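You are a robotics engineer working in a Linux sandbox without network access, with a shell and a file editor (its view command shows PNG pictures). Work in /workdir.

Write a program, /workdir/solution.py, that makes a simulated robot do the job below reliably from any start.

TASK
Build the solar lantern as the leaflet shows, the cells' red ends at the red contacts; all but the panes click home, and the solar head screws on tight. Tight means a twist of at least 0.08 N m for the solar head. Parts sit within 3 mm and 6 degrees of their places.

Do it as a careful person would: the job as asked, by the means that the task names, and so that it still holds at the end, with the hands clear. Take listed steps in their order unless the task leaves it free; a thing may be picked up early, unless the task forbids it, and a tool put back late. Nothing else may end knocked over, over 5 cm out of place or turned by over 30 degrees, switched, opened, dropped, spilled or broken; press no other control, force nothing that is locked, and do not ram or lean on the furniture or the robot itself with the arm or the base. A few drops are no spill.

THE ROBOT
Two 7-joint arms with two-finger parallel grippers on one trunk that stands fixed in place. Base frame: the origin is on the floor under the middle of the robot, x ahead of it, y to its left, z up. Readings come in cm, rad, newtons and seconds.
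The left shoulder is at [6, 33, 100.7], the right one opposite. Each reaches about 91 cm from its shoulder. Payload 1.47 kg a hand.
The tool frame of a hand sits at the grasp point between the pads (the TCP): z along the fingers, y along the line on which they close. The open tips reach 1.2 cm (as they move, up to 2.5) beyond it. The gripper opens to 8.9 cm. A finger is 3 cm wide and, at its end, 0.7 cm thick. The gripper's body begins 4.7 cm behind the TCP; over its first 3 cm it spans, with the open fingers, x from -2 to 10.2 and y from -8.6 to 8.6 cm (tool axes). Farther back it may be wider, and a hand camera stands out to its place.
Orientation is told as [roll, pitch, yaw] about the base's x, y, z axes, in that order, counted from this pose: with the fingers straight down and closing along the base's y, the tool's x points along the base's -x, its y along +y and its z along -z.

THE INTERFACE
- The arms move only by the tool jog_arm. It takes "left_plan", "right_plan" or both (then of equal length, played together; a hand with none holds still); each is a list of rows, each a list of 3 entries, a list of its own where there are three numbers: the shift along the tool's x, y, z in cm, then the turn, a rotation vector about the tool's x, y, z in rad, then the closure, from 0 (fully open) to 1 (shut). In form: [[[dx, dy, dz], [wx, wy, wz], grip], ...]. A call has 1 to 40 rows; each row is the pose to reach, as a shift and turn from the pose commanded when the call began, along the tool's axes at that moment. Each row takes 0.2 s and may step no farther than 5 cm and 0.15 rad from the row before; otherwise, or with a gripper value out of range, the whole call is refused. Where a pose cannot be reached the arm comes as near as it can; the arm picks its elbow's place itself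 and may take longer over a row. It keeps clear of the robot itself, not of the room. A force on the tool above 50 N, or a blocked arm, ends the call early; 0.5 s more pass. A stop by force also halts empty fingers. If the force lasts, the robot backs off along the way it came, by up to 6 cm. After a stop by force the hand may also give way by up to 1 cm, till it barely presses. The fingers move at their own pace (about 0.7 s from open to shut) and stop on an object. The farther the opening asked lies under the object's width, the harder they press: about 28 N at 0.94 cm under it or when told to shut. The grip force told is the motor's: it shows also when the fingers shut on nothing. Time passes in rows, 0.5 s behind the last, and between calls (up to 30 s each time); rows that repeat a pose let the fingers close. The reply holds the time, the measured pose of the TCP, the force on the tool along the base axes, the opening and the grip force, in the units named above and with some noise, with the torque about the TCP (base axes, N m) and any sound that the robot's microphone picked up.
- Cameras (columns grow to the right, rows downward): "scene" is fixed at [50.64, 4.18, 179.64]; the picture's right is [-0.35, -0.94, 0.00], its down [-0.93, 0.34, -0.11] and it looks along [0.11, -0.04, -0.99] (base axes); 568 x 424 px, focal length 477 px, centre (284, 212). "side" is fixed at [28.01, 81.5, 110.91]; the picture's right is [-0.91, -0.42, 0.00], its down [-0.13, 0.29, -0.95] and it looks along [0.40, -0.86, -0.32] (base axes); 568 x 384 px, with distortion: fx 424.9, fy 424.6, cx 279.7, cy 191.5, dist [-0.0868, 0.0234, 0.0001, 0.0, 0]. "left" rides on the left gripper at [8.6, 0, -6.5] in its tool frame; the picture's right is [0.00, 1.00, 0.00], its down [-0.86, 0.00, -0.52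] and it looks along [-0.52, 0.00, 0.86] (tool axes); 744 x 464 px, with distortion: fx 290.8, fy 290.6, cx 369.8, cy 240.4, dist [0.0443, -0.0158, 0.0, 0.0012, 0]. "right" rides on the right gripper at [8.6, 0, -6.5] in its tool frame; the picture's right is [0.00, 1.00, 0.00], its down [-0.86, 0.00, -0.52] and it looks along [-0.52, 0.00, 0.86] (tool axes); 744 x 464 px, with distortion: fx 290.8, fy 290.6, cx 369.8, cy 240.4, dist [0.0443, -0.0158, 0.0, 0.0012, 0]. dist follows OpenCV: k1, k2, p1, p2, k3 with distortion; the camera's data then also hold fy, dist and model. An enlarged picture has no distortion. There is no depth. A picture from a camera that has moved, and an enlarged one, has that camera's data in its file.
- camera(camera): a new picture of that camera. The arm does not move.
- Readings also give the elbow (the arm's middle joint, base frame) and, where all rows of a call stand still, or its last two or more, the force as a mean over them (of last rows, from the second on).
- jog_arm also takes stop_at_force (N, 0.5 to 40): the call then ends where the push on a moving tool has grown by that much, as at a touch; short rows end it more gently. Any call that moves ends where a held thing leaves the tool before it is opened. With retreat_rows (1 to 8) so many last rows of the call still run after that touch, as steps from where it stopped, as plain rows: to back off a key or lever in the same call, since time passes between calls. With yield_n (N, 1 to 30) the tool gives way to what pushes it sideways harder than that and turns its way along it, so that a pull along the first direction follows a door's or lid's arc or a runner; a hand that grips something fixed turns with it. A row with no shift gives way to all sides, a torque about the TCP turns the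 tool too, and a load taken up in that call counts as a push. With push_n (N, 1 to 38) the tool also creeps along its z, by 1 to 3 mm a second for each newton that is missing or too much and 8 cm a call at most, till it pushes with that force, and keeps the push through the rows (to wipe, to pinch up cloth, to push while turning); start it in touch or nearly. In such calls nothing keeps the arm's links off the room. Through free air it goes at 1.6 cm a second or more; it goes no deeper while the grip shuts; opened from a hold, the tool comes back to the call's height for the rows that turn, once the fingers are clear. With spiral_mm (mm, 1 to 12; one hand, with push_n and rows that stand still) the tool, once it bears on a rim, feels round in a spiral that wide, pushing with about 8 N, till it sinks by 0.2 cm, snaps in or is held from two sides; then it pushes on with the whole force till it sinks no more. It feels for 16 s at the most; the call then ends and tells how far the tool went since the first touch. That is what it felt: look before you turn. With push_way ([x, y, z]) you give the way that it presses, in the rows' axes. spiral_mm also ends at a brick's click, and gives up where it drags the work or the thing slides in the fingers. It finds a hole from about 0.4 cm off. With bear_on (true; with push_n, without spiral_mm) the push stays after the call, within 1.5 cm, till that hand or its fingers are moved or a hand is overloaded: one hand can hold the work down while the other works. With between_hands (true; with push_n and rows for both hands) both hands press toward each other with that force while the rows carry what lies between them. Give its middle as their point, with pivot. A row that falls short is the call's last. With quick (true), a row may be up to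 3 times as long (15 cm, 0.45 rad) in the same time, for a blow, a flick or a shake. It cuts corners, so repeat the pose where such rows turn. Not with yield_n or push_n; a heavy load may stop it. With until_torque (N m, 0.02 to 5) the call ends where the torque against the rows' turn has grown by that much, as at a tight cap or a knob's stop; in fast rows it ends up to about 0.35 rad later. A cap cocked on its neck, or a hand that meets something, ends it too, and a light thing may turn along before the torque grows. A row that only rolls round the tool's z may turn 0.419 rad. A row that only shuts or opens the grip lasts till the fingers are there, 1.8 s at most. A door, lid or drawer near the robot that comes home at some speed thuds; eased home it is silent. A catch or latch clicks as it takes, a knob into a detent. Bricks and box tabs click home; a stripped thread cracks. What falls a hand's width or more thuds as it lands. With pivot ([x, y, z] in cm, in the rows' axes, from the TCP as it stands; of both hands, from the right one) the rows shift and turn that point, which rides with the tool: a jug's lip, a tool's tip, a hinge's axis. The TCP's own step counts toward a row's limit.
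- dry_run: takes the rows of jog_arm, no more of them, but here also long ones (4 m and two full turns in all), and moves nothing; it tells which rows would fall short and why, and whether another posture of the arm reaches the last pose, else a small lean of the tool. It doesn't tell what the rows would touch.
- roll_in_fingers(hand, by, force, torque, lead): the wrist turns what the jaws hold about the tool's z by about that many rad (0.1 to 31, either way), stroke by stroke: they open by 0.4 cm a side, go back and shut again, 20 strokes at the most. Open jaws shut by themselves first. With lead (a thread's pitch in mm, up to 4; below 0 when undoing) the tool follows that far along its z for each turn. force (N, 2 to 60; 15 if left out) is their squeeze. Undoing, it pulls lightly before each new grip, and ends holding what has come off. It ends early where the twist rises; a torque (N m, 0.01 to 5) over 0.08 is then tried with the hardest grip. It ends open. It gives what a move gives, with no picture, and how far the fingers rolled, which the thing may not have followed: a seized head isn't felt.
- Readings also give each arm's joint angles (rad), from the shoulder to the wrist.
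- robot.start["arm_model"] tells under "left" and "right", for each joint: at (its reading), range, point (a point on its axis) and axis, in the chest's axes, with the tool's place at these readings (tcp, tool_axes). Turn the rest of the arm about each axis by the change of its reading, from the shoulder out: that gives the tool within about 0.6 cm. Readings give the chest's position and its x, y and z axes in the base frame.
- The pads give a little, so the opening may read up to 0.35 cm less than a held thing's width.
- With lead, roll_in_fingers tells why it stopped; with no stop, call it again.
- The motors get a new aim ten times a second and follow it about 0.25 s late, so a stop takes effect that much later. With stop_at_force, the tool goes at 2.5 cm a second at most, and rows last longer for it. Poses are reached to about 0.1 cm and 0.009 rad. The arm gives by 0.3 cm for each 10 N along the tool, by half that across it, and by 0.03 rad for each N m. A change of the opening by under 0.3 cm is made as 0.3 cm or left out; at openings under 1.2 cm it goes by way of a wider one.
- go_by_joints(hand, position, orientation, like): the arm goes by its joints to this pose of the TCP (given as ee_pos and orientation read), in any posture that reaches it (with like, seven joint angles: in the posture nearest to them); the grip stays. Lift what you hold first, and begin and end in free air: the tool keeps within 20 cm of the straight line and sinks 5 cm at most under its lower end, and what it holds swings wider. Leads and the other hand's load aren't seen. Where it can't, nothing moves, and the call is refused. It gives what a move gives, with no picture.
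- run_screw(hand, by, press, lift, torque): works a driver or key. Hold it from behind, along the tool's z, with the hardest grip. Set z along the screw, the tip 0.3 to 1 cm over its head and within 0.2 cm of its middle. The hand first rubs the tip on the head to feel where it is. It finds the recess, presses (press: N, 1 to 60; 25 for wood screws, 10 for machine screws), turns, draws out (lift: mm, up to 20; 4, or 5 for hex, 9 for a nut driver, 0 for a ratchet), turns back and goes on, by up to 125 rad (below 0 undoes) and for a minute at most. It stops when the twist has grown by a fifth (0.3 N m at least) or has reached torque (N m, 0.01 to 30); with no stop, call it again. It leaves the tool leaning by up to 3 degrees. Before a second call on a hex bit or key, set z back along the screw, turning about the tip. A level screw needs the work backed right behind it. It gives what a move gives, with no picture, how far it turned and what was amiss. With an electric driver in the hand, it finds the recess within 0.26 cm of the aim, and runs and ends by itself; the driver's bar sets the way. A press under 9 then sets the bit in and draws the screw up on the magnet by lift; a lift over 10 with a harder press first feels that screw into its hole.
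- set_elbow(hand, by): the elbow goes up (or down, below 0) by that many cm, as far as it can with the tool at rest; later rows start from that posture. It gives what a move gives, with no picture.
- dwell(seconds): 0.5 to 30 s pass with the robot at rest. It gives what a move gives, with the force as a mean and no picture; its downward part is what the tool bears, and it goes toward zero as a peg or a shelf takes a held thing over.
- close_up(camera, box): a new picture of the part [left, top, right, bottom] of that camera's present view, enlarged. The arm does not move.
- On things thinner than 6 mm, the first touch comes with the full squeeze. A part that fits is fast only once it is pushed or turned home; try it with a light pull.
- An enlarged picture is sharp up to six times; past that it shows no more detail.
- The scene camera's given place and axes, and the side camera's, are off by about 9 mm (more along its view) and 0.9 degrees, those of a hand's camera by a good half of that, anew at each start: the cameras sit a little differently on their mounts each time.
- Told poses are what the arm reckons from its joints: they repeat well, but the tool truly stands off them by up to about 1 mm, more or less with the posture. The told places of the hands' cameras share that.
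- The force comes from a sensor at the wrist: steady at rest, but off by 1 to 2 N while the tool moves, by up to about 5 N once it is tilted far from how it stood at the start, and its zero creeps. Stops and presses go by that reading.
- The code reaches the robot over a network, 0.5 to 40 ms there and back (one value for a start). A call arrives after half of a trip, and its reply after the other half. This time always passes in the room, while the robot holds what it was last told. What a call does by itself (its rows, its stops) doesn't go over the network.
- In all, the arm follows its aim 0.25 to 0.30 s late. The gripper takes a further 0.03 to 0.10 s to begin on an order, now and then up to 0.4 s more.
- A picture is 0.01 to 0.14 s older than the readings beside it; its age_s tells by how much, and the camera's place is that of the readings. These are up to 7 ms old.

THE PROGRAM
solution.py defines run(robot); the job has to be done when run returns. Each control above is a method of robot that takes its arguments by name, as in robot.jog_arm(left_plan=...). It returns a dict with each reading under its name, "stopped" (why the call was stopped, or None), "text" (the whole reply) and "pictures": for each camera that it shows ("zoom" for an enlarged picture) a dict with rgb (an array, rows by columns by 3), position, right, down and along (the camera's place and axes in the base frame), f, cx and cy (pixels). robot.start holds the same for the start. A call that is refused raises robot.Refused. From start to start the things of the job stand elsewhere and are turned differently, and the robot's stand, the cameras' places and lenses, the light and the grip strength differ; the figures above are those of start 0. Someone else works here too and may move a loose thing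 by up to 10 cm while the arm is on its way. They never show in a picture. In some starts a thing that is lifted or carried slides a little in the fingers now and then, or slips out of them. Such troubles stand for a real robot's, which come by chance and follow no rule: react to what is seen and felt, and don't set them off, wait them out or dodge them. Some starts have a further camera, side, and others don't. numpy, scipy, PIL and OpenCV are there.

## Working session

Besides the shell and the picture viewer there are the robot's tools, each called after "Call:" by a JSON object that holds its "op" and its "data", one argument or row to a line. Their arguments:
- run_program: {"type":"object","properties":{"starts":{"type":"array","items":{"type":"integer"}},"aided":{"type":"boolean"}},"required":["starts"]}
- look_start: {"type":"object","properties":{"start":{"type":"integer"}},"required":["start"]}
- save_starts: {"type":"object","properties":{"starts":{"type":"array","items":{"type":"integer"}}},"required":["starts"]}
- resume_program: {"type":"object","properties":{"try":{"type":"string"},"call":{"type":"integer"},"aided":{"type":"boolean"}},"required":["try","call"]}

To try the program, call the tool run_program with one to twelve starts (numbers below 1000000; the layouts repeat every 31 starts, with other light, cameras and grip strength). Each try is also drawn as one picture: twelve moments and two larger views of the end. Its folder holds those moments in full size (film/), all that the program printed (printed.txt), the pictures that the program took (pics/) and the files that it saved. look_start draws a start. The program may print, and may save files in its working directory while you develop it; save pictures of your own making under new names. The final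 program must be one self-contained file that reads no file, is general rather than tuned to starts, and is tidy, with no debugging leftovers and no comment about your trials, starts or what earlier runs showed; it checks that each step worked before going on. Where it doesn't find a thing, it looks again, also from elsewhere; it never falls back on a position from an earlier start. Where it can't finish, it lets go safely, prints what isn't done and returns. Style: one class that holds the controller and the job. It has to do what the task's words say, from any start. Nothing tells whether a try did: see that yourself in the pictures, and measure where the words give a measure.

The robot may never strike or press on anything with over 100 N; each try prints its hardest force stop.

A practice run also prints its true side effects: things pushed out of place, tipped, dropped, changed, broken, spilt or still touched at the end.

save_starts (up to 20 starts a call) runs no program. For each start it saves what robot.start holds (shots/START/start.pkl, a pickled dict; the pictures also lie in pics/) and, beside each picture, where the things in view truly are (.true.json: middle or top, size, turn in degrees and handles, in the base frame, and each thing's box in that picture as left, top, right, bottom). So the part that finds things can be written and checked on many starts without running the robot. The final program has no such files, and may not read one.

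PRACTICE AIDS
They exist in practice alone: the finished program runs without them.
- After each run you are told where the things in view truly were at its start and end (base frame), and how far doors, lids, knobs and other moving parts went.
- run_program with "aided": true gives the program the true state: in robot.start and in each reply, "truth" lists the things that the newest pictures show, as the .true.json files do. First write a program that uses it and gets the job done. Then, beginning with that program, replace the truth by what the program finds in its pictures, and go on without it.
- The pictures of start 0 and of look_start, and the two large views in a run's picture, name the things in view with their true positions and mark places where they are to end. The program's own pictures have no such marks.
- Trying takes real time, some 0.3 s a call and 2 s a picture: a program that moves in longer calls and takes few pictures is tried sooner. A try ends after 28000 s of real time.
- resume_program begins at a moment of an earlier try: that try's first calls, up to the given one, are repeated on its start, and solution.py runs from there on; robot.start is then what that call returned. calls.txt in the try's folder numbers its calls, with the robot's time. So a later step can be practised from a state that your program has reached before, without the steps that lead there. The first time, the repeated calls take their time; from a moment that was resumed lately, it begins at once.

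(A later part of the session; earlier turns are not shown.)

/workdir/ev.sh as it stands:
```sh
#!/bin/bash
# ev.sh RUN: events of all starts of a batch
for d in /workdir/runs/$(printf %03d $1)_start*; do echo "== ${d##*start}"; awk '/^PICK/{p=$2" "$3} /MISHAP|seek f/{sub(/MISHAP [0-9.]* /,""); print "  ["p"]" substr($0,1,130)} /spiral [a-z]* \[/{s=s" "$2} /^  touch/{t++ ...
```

Call:
{"op": "run_program", "data": {
  "starts": [233,234,235,236,237,238,239,240,241,242,243,244]
}}

```text
start 233: the program ran to its end; ended at 840 s after 415 calls; force stops 0; side effects: none; picture: runs/065_start233/film.png
truly, at the start (base frame, cm): lantern base middle [71.0, -6.0, 75.8], turned -90.0 degrees; lantern pane middle [73.3, -26.9, 79.6], turned 10.0 degrees; lantern pane middle [74.1, -31.3, 79.6], turned 10.0 degrees; lantern pane middle [74.9, -35.6, 79.6], turned 10.0 degrees; lantern pane middle [75.6, -39.9, 79.6], turned 10.0 degrees; rechargeable cell middle [57.0, 7.0, 75.2], turned -86.0 degrees; rechargeable cell middle [61.2, 7.3, 75.2], turned -86.0 degrees; battery cover middle [57.3, -10.2, 74.9], turned 144.0 degrees; electric candle middle [80.5, -17.9, 75.7], turned -97.0 degrees; corner post middle [61.8, -26.9, 80.6], turned -98.0 degrees; corner post middle [61.1, -31.7, 80.6], turned -98.0 degrees; corner post middle [60.4, -36.4, 80.6], turned -98.0 degrees; corner post middle [59.8, -41.2, 80.6], turned -98.0 degrees; lantern roof middle [75.1, 23.8, 77.0], turned 149.0 degrees; solar head middle [74.8, 8.6, 75.1], turned 140.0 degrees; post holder middle [60.8, -34.1, 75.1], turned -98.0 degrees
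truly, at the end (base frame, cm): lantern base middle [59.1, -4.8, 75.8], turned 162.0 degrees; lantern pane middle [63.5, -6.3, 82.7], turned 72.0 degrees; lantern pane middle [60.4, -0.4, 82.7], turned -18.0 degrees; lantern pane middle [57.7, -9.2, 82.7], turned -17.0 degrees; lantern pane middle [54.6, -3.5, 82.7], turned 72.0 degrees; rechargeable cell middle [59.6, -3.3, 76.3], turned 162.0 degrees; rechargeable cell middle [58.6, -6.3, 76.3], turned 162.0 degrees; battery cover middle [59.1, -4.8, 78.2], turned 162.0 degrees; electric candle middle [59.1, -4.8, 81.1], turned -71.0 degrees; corner post middle [64.9, -1.9, 82.1], turned 162.0 degrees; corner post middle [62.0, -10.6, 82.1], turned -108.0 degrees; corner post middle [56.1, 1.0, 82.1], turned -108.0 degrees; corner post middle [53.3, -7.8, 82.1], turned -108.0 degrees; lantern roof middle [59.1, -4.8, 90.1], turned 72.0 degrees; solar head middle [59.1, -4.8, 93.0], turned -93.0 degrees; post holder middle [60.7, -34.1, 75.1], turned -98.0 degrees
The lantern is built.

start 234: the program ran to its end; ended at 805 s after 392 calls; force stops 0; side effects: none; picture: runs/065_start234/film.png
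truly, at the start (base frame, cm): lantern base middle [68.8, 3.3, 75.8], turned -1.0 degrees; lantern pane middle [64.5, -22.2, 79.6], turned 14.0 degrees; lantern pane middle [65.6, -26.5, 79.6], turned 14.0 degrees; lantern pane middle [66.6, -30.8, 79.6], turned 14.0 degrees; lantern pane middle [67.7, -35.0, 79.6], turned 14.0 degrees; rechargeable cell middle [50.8, 17.0, 75.2], turned -83.0 degrees; rechargeable cell middle [55.0, 17.5, 75.2], turned -83.0 degrees; battery cover middle [53.4, -2.6, 74.9], turned 163.0 degrees; electric candle middle [69.3, -9.1, 75.7], turned -127.0 degrees; corner post middle [49.8, -20.5, 80.6], turned -84.0 degrees; corner post middle [50.3, -25.3, 80.6], turned -84.0 degrees; corner post middle [50.8, -30.1, 80.6], turned -84.0 degrees; corner post middle [51.3, -34.9, 80.6], turned -84.0 degrees; lantern roof middle [56.2, 32.5, 77.0], turned -111.0 degrees; solar head middle [43.3, 33.1, 75.1], turned 28.0 degrees; cell rest middle [52.9, 17.3, 74.4], turned -83.0 degrees
truly, at the end (base frame, cm): lantern base middle [56.8, -1.9, 75.8], turned -19.0 degrees; lantern pane middle [61.1, -3.4, 82.7], turned 71.0 degrees; lantern pane middle [55.3, -6.2, 82.7], turned -19.0 degrees; lantern pane middle [58.2, 2.4, 82.7], turned -19.0 degrees; lantern pane middle [52.4, -0.4, 82.7], turned 71.0 degrees; rechargeable cell middle [57.3, -0.4, 76.3], turned -19.0 degrees; rechargeable cell middle [56.3, -3.4, 76.3], turned -19.0 degrees; battery cover middle [56.8, -1.9, 78.2], turned 161.0 degrees; electric candle middle [56.8, -1.9, 81.1], turned -141.0 degrees; corner post middle [59.6, -7.8, 82.1], turned -109.0 degrees; corner post middle [62.6, 0.9, 82.1], turned -109.0 degrees; corner post middle [50.9, -4.7, 82.1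], turned -109.0 degrees; corner post middle [54.0, 4.0, 82.1], turned -109.0 degrees; lantern roof middle [56.8, -1.9, 90.1], turned 161.0 degrees; solar head middle [56.8, -1.9, 93.0], turned 148.0 degrees; post holder middle [50.5, -27.7, 75.1], turned -84.0 degrees
The lantern is built.

start 235: the program ran to its end; ended at 821 s after 396 calls; force stops 0; side effects: none; picture: runs/065_start235/film.png
truly, at the start (base frame, cm): lantern base middle [75.6, -1.6, 75.8], turned -131.0 degrees; lantern pane middle [67.6, -18.5, 79.6], turned 8.0 degrees; lantern pane middle [68.2, -22.9, 79.6], turned 8.0 degrees; lantern pane middle [68.8, -27.2, 79.6], turned 8.0 degrees; lantern pane middle [69.4, -31.6, 79.6], turned 8.0 degrees; rechargeable cell middle [61.5, 17.8, 75.2], turned -69.0 degrees; rechargeable cell middle [65.4, 19.3, 75.2], turned -69.0 degrees; battery cover middle [56.7, -5.0, 74.9], turned -65.0 degrees; electric candle middle [69.3, -41.9, 75.7], turned -69.0 degrees; corner post middle [55.0, -22.4, 80.6], turned -84.0 degrees; corner post middle [55.5, -27.2, 80.6], turned -84.0 degrees; corner post middle [56.1, -32.0, 80.6], turned -84.0 degrees; corner post middle [56.6, -36.8, 80.6], turned -84.0 degrees; lantern roof middle [79.2, 17.0, 77.0], turned -159.0 degrees; solar head middle [58.4, 30.0, 75.1], turned 158.0 degrees; post holder middle [55.8, -29.6, 75.1], turned -84.0 degrees
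truly, at the end (base frame, cm): lantern base middle [58.9, -4.9, 75.8], turned 164.0 degrees; lantern pane middle [63.3, -6.2, 82.7], turned 74.0 degrees; lantern pane middle [57.6, -9.3, 82.7], turned -16.0 degrees; lantern pane middle [60.1, -0.4, 82.7], turned -16.0 degrees; lantern pane middle [54.4, -3.6, 82.7], turned 74.0 degrees; rechargeable cell middle [58.4, -6.4, 76.3], turned 164.0 degrees; rechargeable cell middle [59.3, -3.3, 76.3], turned 164.0 degrees; battery cover middle [58.9, -4.9, 78.2], turned -16.0 degrees; electric candle middle [58.9, -4.9, 81.1], turned -143.0 degrees; corner post middle [62.0, -10.6, 82.1], turned -106.0 degrees; corner post middle [64.6, -1.8, 82.1], turned -106.0 degrees; corner post middle [53.2, -8.0, 82.1], turned -107.0 degrees; corner post middle [55.8, 0.8, 82.1], turned -107.0 degrees; lantern roof middle [58.9, -4.9, 90.1], turned 164.0 degrees; solar head middle [58.9, -4.9, 93.0], turned -86.0 degrees; post holder middle [55.8, -29.6, 75.1], turned -84.0 degrees
The lantern is built.

start 236: the program ran to its end; ended at 836 s after 406 calls; force stops 0; side effects: none; picture: runs/065_start236/film.png
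truly, at the start (base frame, cm): lantern base middle [74.4, -0.3, 75.8], turned 82.0 degrees; lantern pane middle [67.5, -16.9, 79.6], turned -18.0 degrees; lantern pane middle [66.1, -21.1, 79.6], turned -18.0 degrees; lantern pane middle [64.7, -25.2, 79.6], turned -18.0 degrees; lantern pane middle [63.4, -29.4, 79.6], turned -18.0 degrees; rechargeable cell middle [50.9, 9.0, 75.2], turned -90.0 degrees; rechargeable cell middle [55.1, 9.0, 75.2], turned -90.0 degrees; battery cover middle [57.5, -6.2, 74.9], turned -166.0 degrees; electric candle middle [57.3, 0.0, 75.7], turned -41.0 degrees; corner post middle [49.8, -26.5, 80.6], turned -80.0 degrees; corner post middle [50.6, -31.3, 80.6], turned -80.0 degrees; corner post middle [51.4, -36.0, 80.6], turned -80.0 degrees; corner post middle [52.2, -40.7, 80.6], turned -80.0 degrees; lantern roof middle [67.7, 24.0, 77.0], turned -39.0 degrees; solar head middle [52.2, 19.1, 75.1], turned 53.0 degrees; post holder middle [51.0, -33.6, 75.1], turned -80.0 degrees
truly, at the end (base frame, cm): lantern base middle [58.4, -2.5, 75.8], turned -18.0 degrees; lantern pane middle [62.8, -3.9, 82.7], turned 73.0 degrees; lantern pane middle [57.1, -7.0, 82.7], turned -17.0 degrees; lantern pane middle [59.7, 1.8, 82.7], turned -17.0 degrees; lantern pane middle [54.0, -1.2, 82.7], turned 73.0 degrees; rechargeable cell middle [57.9, -4.1, 76.3], turned -18.0 degrees; rechargeable cell middle [58.9, -1.0, 76.3], turned -18.0 degrees; battery cover middle [58.4, -2.5, 78.2], turned -108.0 degrees; electric candle middle [58.4, -2.5, 81.1], turned 168.0 degrees; corner post middle [64.2, 0.4, 82.1], turned -108.0 degrees; corner post middle [61.4, -8.3, 82.1], turned -108.0 degrees; corner post middle [52.6, -5.5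, 82.1], turned -108.0 degrees; corner post middle [55.4, 3.3, 82.1], turned -108.0 degrees; lantern roof middle [58.4, -2.5, 90.1], turned -108.0 degrees; solar head middle [58.4, -2.5, 93.0], turned -168.0 degrees; post holder middle [51.0, -33.6, 75.1], turned -80.0 degrees
The lantern is built.

start 237: the program ran to its end; ended at 835 s after 413 calls; force stops 0; side effects: none; picture: runs/065_start237/film.png
truly, at the start (base frame, cm): lantern base middle [71.2, 7.9, 75.8], turned 122.0 degrees; lantern pane middle [70.1, -22.5, 79.6], turned -23.0 degrees; lantern pane middle [68.4, -26.5, 79.6], turned -23.0 degrees; lantern pane middle [66.7, -30.6, 79.6], turned -23.0 degrees; lantern pane middle [65.0, -34.6, 79.6], turned -23.0 degrees; rechargeable cell middle [52.8, 17.5, 75.2], turned -94.0 degrees; rechargeable cell middle [56.9, 17.1, 75.2], turned -94.0 degrees; battery cover middle [52.3, -3.3, 74.9], turned 154.0 degrees; electric candle middle [74.4, -11.4, 75.7], turned -109.0 degrees; corner post middle [52.3, -20.2, 80.6], turned -87.0 degrees; corner post middle [52.5, -25.0, 80.6], turned -87.0 degrees; corner post middle [52.8, -29.8, 80.6], turned -87.0 degrees; corner post middle [53.1, -34.6, 80.6], turned -87.0 degrees; lantern roof middle [69.5, 28.2, 77.0], turned -126.0 degrees; solar head middle [54.5, 38.0, 75.1], turned -98.0 degrees; post holder middle [52.7, -27.4, 75.1], turned -87.0 degrees
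truly, at the end (base frame, cm): lantern base middle [58.6, -3.4, 75.8], turned 75.0 degrees; lantern pane middle [63.0, -4.6, 82.7], turned 75.0 degrees; lantern pane middle [59.7, 1.0, 82.7], turned -15.0 degrees; lantern pane middle [57.3, -7.9, 82.7], turned -15.0 degrees; lantern pane middle [54.1, -2.3, 82.7], turned 74.0 degrees; rechargeable cell middle [60.1, -3.8, 76.3], turned 75.0 degrees; rechargeable cell middle [57.0, -3.0, 76.3], turned 74.0 degrees; battery cover middle [58.6, -3.4, 78.2], turned 165.0 degrees; electric candle middle [58.6, -3.4, 81.2], turned 22.0 degrees; corner post middle [64.2, -0.2, 82.1], turned -105.0 degrees; corner post middle [61.8, -9.1, 82.1], turned -105.0 degrees; corner post middle [55.3, 2.2, 82.1], turned -106.0 degrees; corner post middle [52.9, -6.6, 82.1], turned -105.0 degrees; lantern roof middle [58.6, -3.4, 90.1], turned 164.0 degrees; solar head middle [58.6, -3.4, 93.0], turned 9.0 degrees; post holder middle [52.7, -27.4, 75.1], turned -87.0 degrees
The lantern is built.

start 238: the program ran to its end; ended at 801 s after 383 calls; force stops 0; side effects: none; picture: runs/065_start238/film.png
truly, at the start (base frame, cm): lantern base middle [73.8, 0.3, 75.8], turned -99.0 degrees; lantern pane middle [66.8, -22.6, 79.6], turned 9.0 degrees; lantern pane middle [67.5, -27.0, 79.6], turned 9.0 degrees; lantern pane middle [68.2, -31.3, 79.6], turned 9.0 degrees; lantern pane middle [68.9, -35.6, 79.6], turned 9.0 degrees; rechargeable cell middle [57.1, 14.0, 75.2], turned -100.0 degrees; rechargeable cell middle [61.2, 13.2, 75.2], turned -100.0 degrees; battery cover middle [57.3, -10.8, 74.9], turned -169.0 degrees; electric candle middle [81.6, -14.0, 75.7], turned -96.0 degrees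; corner post middle [56.2, -20.4, 80.6], turned -93.0 degrees; corner post middle [55.9, -25.2, 80.6], turned -93.0 degrees; corner post middle [55.7, -30.0, 80.6], turned -93.0 degrees; corner post middle [55.4, -34.8, 80.6], turned -93.0 degrees; lantern roof middle [74.5, 20.0, 77.0], turned -153.0 degrees; solar head middle [57.7, 27.6, 75.1], turned -7.0 degrees; post holder middle [55.8, -27.6, 75.1], turned -93.0 degrees
truly, at the end (base frame, cm): lantern base middle [58.8, -4.9, 75.8], turned 159.0 degrees; lantern pane middle [63.1, -6.5, 82.7], turned 69.0 degrees; lantern pane middle [57.2, -9.1, 82.7], turned -21.0 degrees; lantern pane middle [60.4, -0.6, 82.7], turned -21.0 degrees; lantern pane middle [54.5, -3.3, 82.7], turned 69.0 degrees; rechargeable cell middle [58.2, -6.3, 76.3], turned 159.0 degrees; rechargeable cell middle [59.4, -3.4, 76.3], turned 159.0 degrees; battery cover middle [58.8, -4.9, 78.2], turned 159.0 degrees; electric candle middle [58.8, -4.8, 81.2], turned 86.0 degrees; corner post middle [61.5, -10.8, 82.1], turned 159.0 degrees; corner post middle [64.8, -2.2, 82.1], turned -111.0 degrees; corner post middle [52.9, -7.5, 82.1], turned -111.0 degrees; corner post middle [56.2, 1.1, 82.1], turned -111.0 degrees; lantern roof middle [58.8, -4.9, 90.1], turned 159.0 degrees; solar head middle [58.8, -4.9, 93.0], turned 129.0 degrees; post holder middle [55.8, -27.6, 75.1], turned -93.0 degrees
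The lantern is built.

start 239: the program ran to its end; ended at 742 s after 356 calls; force stops 0; side effects: none; picture: runs/065_start239/film.png
truly, at the start (base frame, cm): lantern base middle [58.3, 1.8, 75.8], turned -170.0 degrees; lantern pane middle [53.6, -11.3, 79.6], turned 17.0 degrees; lantern pane middle [54.9, -15.5, 79.6], turned 17.0 degrees; lantern pane middle [56.2, -19.7, 79.6], turned 17.0 degrees; lantern pane middle [57.5, -23.9, 79.6], turned 17.0 degrees; rechargeable cell middle [36.0, 14.4, 75.2], turned -103.0 degrees; rechargeable cell middle [40.1, 13.5, 75.2], turned -103.0 degrees; battery cover middle [42.7, 0.5, 74.9], turned -62.0 degrees; electric candle middle [40.9, -11.1, 75.7], turned 27.0 degrees; corner post middle [38.8, -20.3, 80.6], turned -94.0 degrees; corner post middle [38.5, -25.1, 80.6], turned -94.0 degrees; corner post middle [38.2, -29.9, 80.6], turned -94.0 degrees; corner post middle [37.9, -34.7, 80.6], turned -94.0 degrees; lantern roof middle [63.9, 26.8, 77.0], turned -151.0 degrees; solar head middle [45.7, 23.3, 75.1], turned -95.0 degrees; cell rest middle [38.0, 13.9, 74.4], turned -103.0 degrees
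truly, at the end (base frame, cm): lantern base middle [56.2, 1.1, 75.8], turned 163.0 degrees; lantern pane middle [60.6, -0.3, 82.7], turned 72.0 degrees; lantern pane middle [54.8, -3.3, 82.7], turned -18.0 degrees; lantern pane middle [57.5, 5.6, 82.7], turned -17.0 degrees; lantern pane middle [51.8, 2.4, 82.7], turned 72.0 degrees; rechargeable cell middle [55.7, -0.4, 76.3], turned 163.0 degrees; rechargeable cell middle [56.7, 2.6, 76.3], turned 162.0 degrees; battery cover middle [56.2, 1.1, 78.2], turned -107.0 degrees; electric candle middle [56.2, 1.1, 81.1], turned 96.0 degrees; corner post middle [59.2, -4.6, 82.1], turned -18.0 degrees; corner post middle [62.0, 4.1, 82.1], turned 163.0 degrees; corner post middle [50.4, -1.9, 82.1], turned -107.0 degrees; corner post middle [53.2, 6.9, 82.1], turned -107.0 degrees; lantern roof middle [56.2, 1.1, 90.1], turned 163.0 degrees; solar head middle [56.2, 1.1, 93.0], turned 63.0 degrees; post holder middle [38.4, -27.5, 75.1], turned -93.0 degrees
The lantern is built.

start 240: the program ran to its end; ended at 869 s after 420 calls; force stops 0; side effects: none; picture: runs/065_start240/film.png
truly, at the start (base frame, cm): lantern base middle [69.0, 0.4, 75.8], turned 106.0 degrees; lantern pane middle [70.1, -28.3, 79.6], turned 5.0 degrees; lantern pane middle [70.5, -32.6, 79.6], turned 5.0 degrees; lantern pane middle [70.9, -37.0, 79.6], turned 5.0 degrees; lantern pane middle [71.3, -41.4, 79.6], turned 5.0 degrees; rechargeable cell middle [51.1, 13.6, 75.2], turned -122.0 degrees; rechargeable cell middle [54.7, 11.4, 75.2], turned -122.0 degrees; battery cover middle [53.8, -7.3, 74.9], turned -168.0 degrees; electric candle middle [76.5, -16.2, 75.7], turned -143.0 degrees; corner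 post middle [57.9, -21.1, 80.6], turned -93.0 degrees; corner post middle [57.7, -25.9, 80.6], turned -93.0 degrees; corner post middle [57.4, -30.7, 80.6], turned -93.0 degrees; corner post middle [57.2, -35.5, 80.6], turned -93.0 degrees; lantern roof middle [84.4, 17.7, 77.0], turned 5.0 degrees; solar head middle [68.5, 28.1, 75.1], turned 31.0 degrees; post holder middle [57.5, -28.3, 75.1], turned -93.0 degrees
truly, at the end (base frame, cm): lantern base middle [58.2, -3.8, 75.8], turned 68.0 degrees; lantern pane middle [62.4, -5.6, 82.7], turned 68.0 degrees; lantern pane middle [59.9, 0.5, 82.7], turned -22.0 degrees; lantern pane middle [56.4, -8.1, 82.7], turned -22.0 degrees; lantern pane middle [53.9, -2.1, 82.7], turned 68.0 degrees; rechargeable cell middle [59.6, -4.4, 76.3], turned 68.0 degrees; rechargeable cell middle [56.7, -3.2, 76.3], turned 68.0 degrees; battery cover middle [58.2, -3.8, 78.2], turned 158.0 degrees; electric candle middle [58.2, -3.8, 81.1], turned 86.0 degrees; corner post middle [64.2, -1.3, 82.1], turned 158.0 degrees; corner post middle [60.6, -9.8, 82.1], turned -112.0 degrees; corner post middle [55.7, 2.2, 82.1], turned -113.0 degrees; corner post middle [52.1, -6.3, 82.1], turned -113.0 degrees; lantern roof middle [58.2, -3.8, 90.1], turned -113.0 degrees; solar head middle [58.2, -3.8, 93.0], turned 150.0 degrees; post holder middle [57.5, -28.3, 75.1], turned -93.0 degrees
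The lantern is built.

start 241: the program ran to its end; ended at 772 s after 371 calls; force stops 0; side effects: none; picture: runs/065_start241/film.png
truly, at the start (base frame, cm): lantern base middle [65.1, 2.7, 75.8], turned -94.0 degrees; lantern pane middle [59.3, -21.2, 79.6], turned 29.0 degrees; lantern pane middle [61.4, -25.1, 79.6], turned 29.0 degrees; lantern pane middle [63.6, -28.9, 79.6], turned 29.0 degrees; lantern pane middle [65.7, -32.7, 79.6], turned 29.0 degrees; rechargeable cell middle [47.2, 15.2, 75.2], turned -103.0 degrees; rechargeable cell middle [51.3, 14.3, 75.2], turned -103.0 degrees; battery cover middle [44.9, 0.4, 74.9], turned 150.0 degrees; electric candle middle [53.8, -4.8, 75.7], turned 84.0 degrees; corner post middle [48.8, -19.7, 80.6], turned -91.0 degrees; corner post middle [48.7, -24.5, 80.6], turned -91.0 degrees; corner post middle [48.6, -29.3, 80.6], turned -91.0 degrees; corner post middle [48.5, -34.1, 80.6], turned -91.0 degrees; lantern roof middle [62.7, 29.1, 77.0], turned -151.0 degrees; solar head middle [48.1, 25.7, 75.1], turned 172.0 degrees; post holder middle [48.7, -26.9, 75.1], turned -91.0 degrees
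truly, at the end (base frame, cm): lantern base middle [58.1, -3.0, 75.8], turned -108.0 degrees; lantern pane middle [62.5, -4.5, 82.7], turned 72.0 degrees; lantern pane middle [59.4, 1.4, 82.7], turned -18.0 degrees; lantern pane middle [56.7, -7.3, 82.7], turned -18.0 degrees; lantern pane middle [53.7, -1.6, 82.7], turned 72.0 degrees; rechargeable cell middle [59.6, -3.5, 76.3], turned -108.0 degrees; rechargeable cell middle [56.6, -2.5, 76.3], turned -109.0 degrees; battery cover middle [58.1, -3.0, 78.2], turned 162.0 degrees; electric candle middle [58.1, -3.0, 81.1], turned -25.0 degrees; corner post middle [63.9, -0.1, 82.1], turned 162.0 degrees; corner post middle [61.0, -8.8, 82.1], turned -108.0 degrees; corner post middle [55.2, 2.8, 82.1], turned -108.0 degrees; corner post middle [52.3, -5.9, 82.1], turned -108.0 degrees; lantern roof middle [58.1, -3.0, 90.1], turned 162.0 degrees; solar head middle [58.1, -3.0, 93.0], turned -64.0 degrees; post holder middle [48.7, -26.9, 75.1], turned -91.0 degrees
The lantern is built.

start 242: the program ran to its end; ended at 760 s after 372 calls; force stops 0; side effects: none; picture: runs/065_start242/film.png
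truly, at the start (base frame, cm): lantern base middle [65.9, -2.7, 75.8], turned 155.0 degrees; lantern pane middle [72.5, -16.7, 79.6], turned -15.0 degrees; lantern pane middle [71.4, -20.9, 79.6], turned -15.0 degrees; lantern pane middle [70.2, -25.2, 79.6], turned -15.0 degrees; lantern pane middle [69.1, -29.4, 79.6], turned -15.0 degrees; rechargeable cell middle [59.7, 13.8, 75.2], turned -58.0 degrees; rechargeable cell middle [63.2, 16.0, 75.2], turned -58.0 degrees; battery cover middle [63.2, 30.4, 74.9], turned 159.0 degrees; electric candle middle [80.0, 8.5, 75.7], turned 122.0 degrees; corner post middle [54.5, -22.8, 80.6], turned -81.0 degrees; corner post middle [55.2, -27.6, 80.6], turned -81.0 degrees; corner post middle [55.9, -32.3, 80.6], turned -81.0 degrees; corner post middle [56.7, -37.1, 80.6], turned -81.0 degrees; lantern roof middle [79.7, 23.4, 77.0], turned 94.0 degrees; solar head middle [71.7, 11.5, 75.1], turned -180.0 degrees; cell rest middle [61.4, 14.9, 74.4], turned -58.0 degrees
truly, at the end (base frame, cm): lantern base middle [59.6, -4.5, 75.8], turned 154.0 degrees; lantern pane middle [63.8, -6.5, 82.7], turned 64.0 degrees; lantern pane middle [61.6, -0.4, 82.7], turned -25.0 degrees; lantern pane middle [57.7, -8.7, 82.7], turned -26.0 degrees; lantern pane middle [55.4, -2.5, 82.7], turned 64.0 degrees; rechargeable cell middle [58.9, -6.0, 76.3], turned 154.0 degrees; rechargeable cell middle [60.3, -3.1, 76.3], turned 154.0 degrees; battery cover middle [59.6, -4.5, 78.2], turned 64.0 degrees; electric candle middle [59.6, -4.5, 81.1], turned -136.0 degrees; corner post middle [65.8, -2.4, 82.1], turned -116.0 degrees; corner post middle [61.8, -10.7, 82.1], turned -116.0 degrees; corner post middle [53.5, -6.6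, 82.1], turned -116.0 degrees; corner post middle [57.5, 1.6, 82.1], turned -116.0 degrees; lantern roof middle [59.6, -4.5, 90.1], turned 64.0 degrees; solar head middle [59.6, -4.5, 93.0], turned -43.0 degrees; post holder middle [55.6, -29.9, 75.1], turned -81.0 degrees
The lantern is built.

start 243: the program ran to its end; ended at 789 s after 396 calls; force stops 0; side effects: none; picture: runs/065_start243/film.png
truly, at the start (base frame, cm): lantern base middle [64.1, -4.1, 75.8], turned -96.0 degrees; lantern pane middle [60.0, -26.3, 79.6], turned 2.0 degrees; lantern pane middle [60.2, -30.7, 79.6], turned 2.0 degrees; lantern pane middle [60.3, -35.1, 79.6], turned 2.0 degrees; lantern pane middle [60.5, -39.5, 79.6], turned 2.0 degrees; rechargeable cell middle [47.1, 10.1, 75.2], turned -72.0 degrees; rechargeable cell middle [51.1, 11.4, 75.2], turned -72.0 degrees; battery cover middle [48.6, -9.6, 74.9], turned 107.0 degrees; electric candle middle [68.3, -19.9, 75.7], turned 0.0 degrees; corner post middle [48.1, -29.0, 80.6], turned -96.0 degrees; corner post middle [47.6, -33.8, 80.6], turned -96.0 degrees; corner post middle [47.2, -38.6, 80.6], turned -96.0 degrees; corner post middle [46.7, -43.4, 80.6], turned -96.0 degrees; lantern roof middle [69.1, 14.4, 77.0], turned -87.0 degrees; solar head middle [52.2, 25.4, 75.1], turned 44.0 degrees; post holder middle [47.4, -36.2, 75.1], turned -96.0 degrees
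truly, at the end (base frame, cm): lantern base middle [58.1, -3.6, 75.8], turned 158.0 degrees; lantern pane middle [62.3, -5.4, 82.7], turned 68.0 degrees; lantern pane middle [59.8, 0.6, 82.7], turned -22.0 degrees; lantern pane middle [56.3, -8.0, 82.7], turned -22.0 degrees; lantern pane middle [53.8, -2.0, 82.7], turned 68.0 degrees; rechargeable cell middle [57.5, -5.1, 76.3], turned 158.0 degrees; rechargeable cell middle [58.7, -2.1, 76.3], turned 157.0 degrees; battery cover middle [58.1, -3.6, 78.2], turned 68.0 degrees; electric candle middle [58.1, -3.6, 81.1], turned -140.0 degrees; corner post middle [64.1, -1.1, 82.1], turned -112.0 degrees; corner post middle [60.6, -9.6, 82.1], turned -112.0 degrees; corner post middle [52.1, -6.2, 82.1], turned -112.0 degrees; corner post middle [55.6, 2.4, 82.1], turned -112.0 degrees; lantern roof middle [58.1, -3.6, 90.1], turned -112.0 degrees; solar head middle [58.1, -3.6, 93.0], turned 177.0 degrees; post holder middle [47.3, -36.2, 75.1], turned -96.0 degrees
The lantern is built.

start 244: the program ran to its end; ended at 758 s after 366 calls; force stops 0; side effects: none; picture: runs/065_start244/film.png
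truly, at the start (base frame, cm): lantern base middle [63.5, 2.1, 75.8], turned -68.0 degrees; lantern pane middle [67.4, -21.0, 79.6], turned -16.0 degrees; lantern pane middle [66.2, -25.2, 79.6], turned -16.0 degrees; lantern pane middle [65.0, -29.4, 79.6], turned -16.0 degrees; lantern pane middle [63.7, -33.6, 79.6], turned -16.0 degrees; rechargeable cell middle [47.6, 19.8, 75.2], turned -100.0 degrees; rechargeable cell middle [51.7, 19.1, 75.2], turned -100.0 degrees; battery cover middle [46.1, 7.7, 74.9], turned -147.0 degrees; electric candle middle [66.4, -12.7, 75.7], turned 180.0 degrees; corner post middle [51.6, -23.3, 80.6], turned -107.0 degrees; corner post middle [50.2, -27.9, 80.6], turned -107.0 degrees; corner post middle [48.8, -32.5, 80.6], turned -107.0 degrees; corner post middle [47.4, -37.1, 80.6], turned -107.0 degrees; lantern roof middle [63.9, 22.2, 77.0], turned -87.0 degrees; solar head middle [49.8, 36.4, 75.1], turned 173.0 degrees; post holder middle [49.5, -30.2, 75.1], turned -107.0 degrees
truly, at the end (base frame, cm): lantern base middle [57.1, -1.6, 75.8], turned -22.0 degrees; lantern pane middle [61.4, -3.3, 82.7], turned 69.0 degrees; lantern pane middle [55.4, -5.9, 82.7], turned -22.0 degrees; lantern pane middle [58.7, 2.7, 82.7], turned -22.0 degrees; lantern pane middle [52.7, 0.0, 82.7], turned 68.0 degrees; rechargeable cell middle [57.7, -0.1, 76.3], turned -22.0 degrees; rechargeable cell middle [56.5, -3.1, 76.3], turned -21.0 degrees; battery cover middle [57.1, -1.6, 78.2], turned 158.0 degrees; electric candle middle [57.0, -1.6, 81.1], turned 68.0 degrees; corner post middle [59.6, -7.6, 82.1], turned 158.0 degrees; corner post middle [63.0, 0.9, 82.1], turned 158.0 degrees; corner post middle [51.1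, -4.2, 82.1], turned 159.0 degrees; corner post middle [54.5, 4.4, 82.1], turned -111.0 degrees; lantern roof middle [57.1, -1.6, 90.1], turned -112.0 degrees; solar head middle [57.1, -1.6, 93.0], turned -70.0 degrees; post holder middle [49.5, -30.2, 75.1], turned -107.0 degrees
The lantern is built.
```

```bash
cd /workdir && N=12 ./ev.sh 65; grep -c "set_ " runs/065_start*/log.txt | tr '\n' ' '
```

```text
== 233
  [base right]  the base is not where it was
  [base right]  seek found [76.86 -6.14 75.76] [-0.  0.  1.]  None
  touches 14 spirals 
== 234
  touches 14 spirals 
== 235
  touches 14 spirals 
== 236
  [candle left]  the candle is not where it was
  [candle left]  seek found [62.78 12.06 75.63] [-0.71 -0.71 -0.  ]  None
  touches 15 spirals 
== 237
  touches 15 spirals  candle
== 238
  touches 15 spirals  candle
== 239
  touches 14 spirals 
== 240
  touches 15 spirals 
== 241
  touches 15 spirals 
== 242
  touches 15 spirals 
== 243
  touches 14 spirals 
== 244
  touches 14 spirals 
runs/065_start233/log.txt:0 runs/065_start234/log.txt:0 runs/065_start235/log.txt:0 runs/065_start236/log.txt:0 runs/065_start237/log.txt:0 runs/065_start238/log.txt:0 runs/065_start239/log.txt:0 runs/065_start240/log.txt:0 runs/065_start241/log.txt:0 runs/065_start242/log.txt:0 runs/065_start243/log.txt:0 runs/065_start244/log.txt:0 
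```

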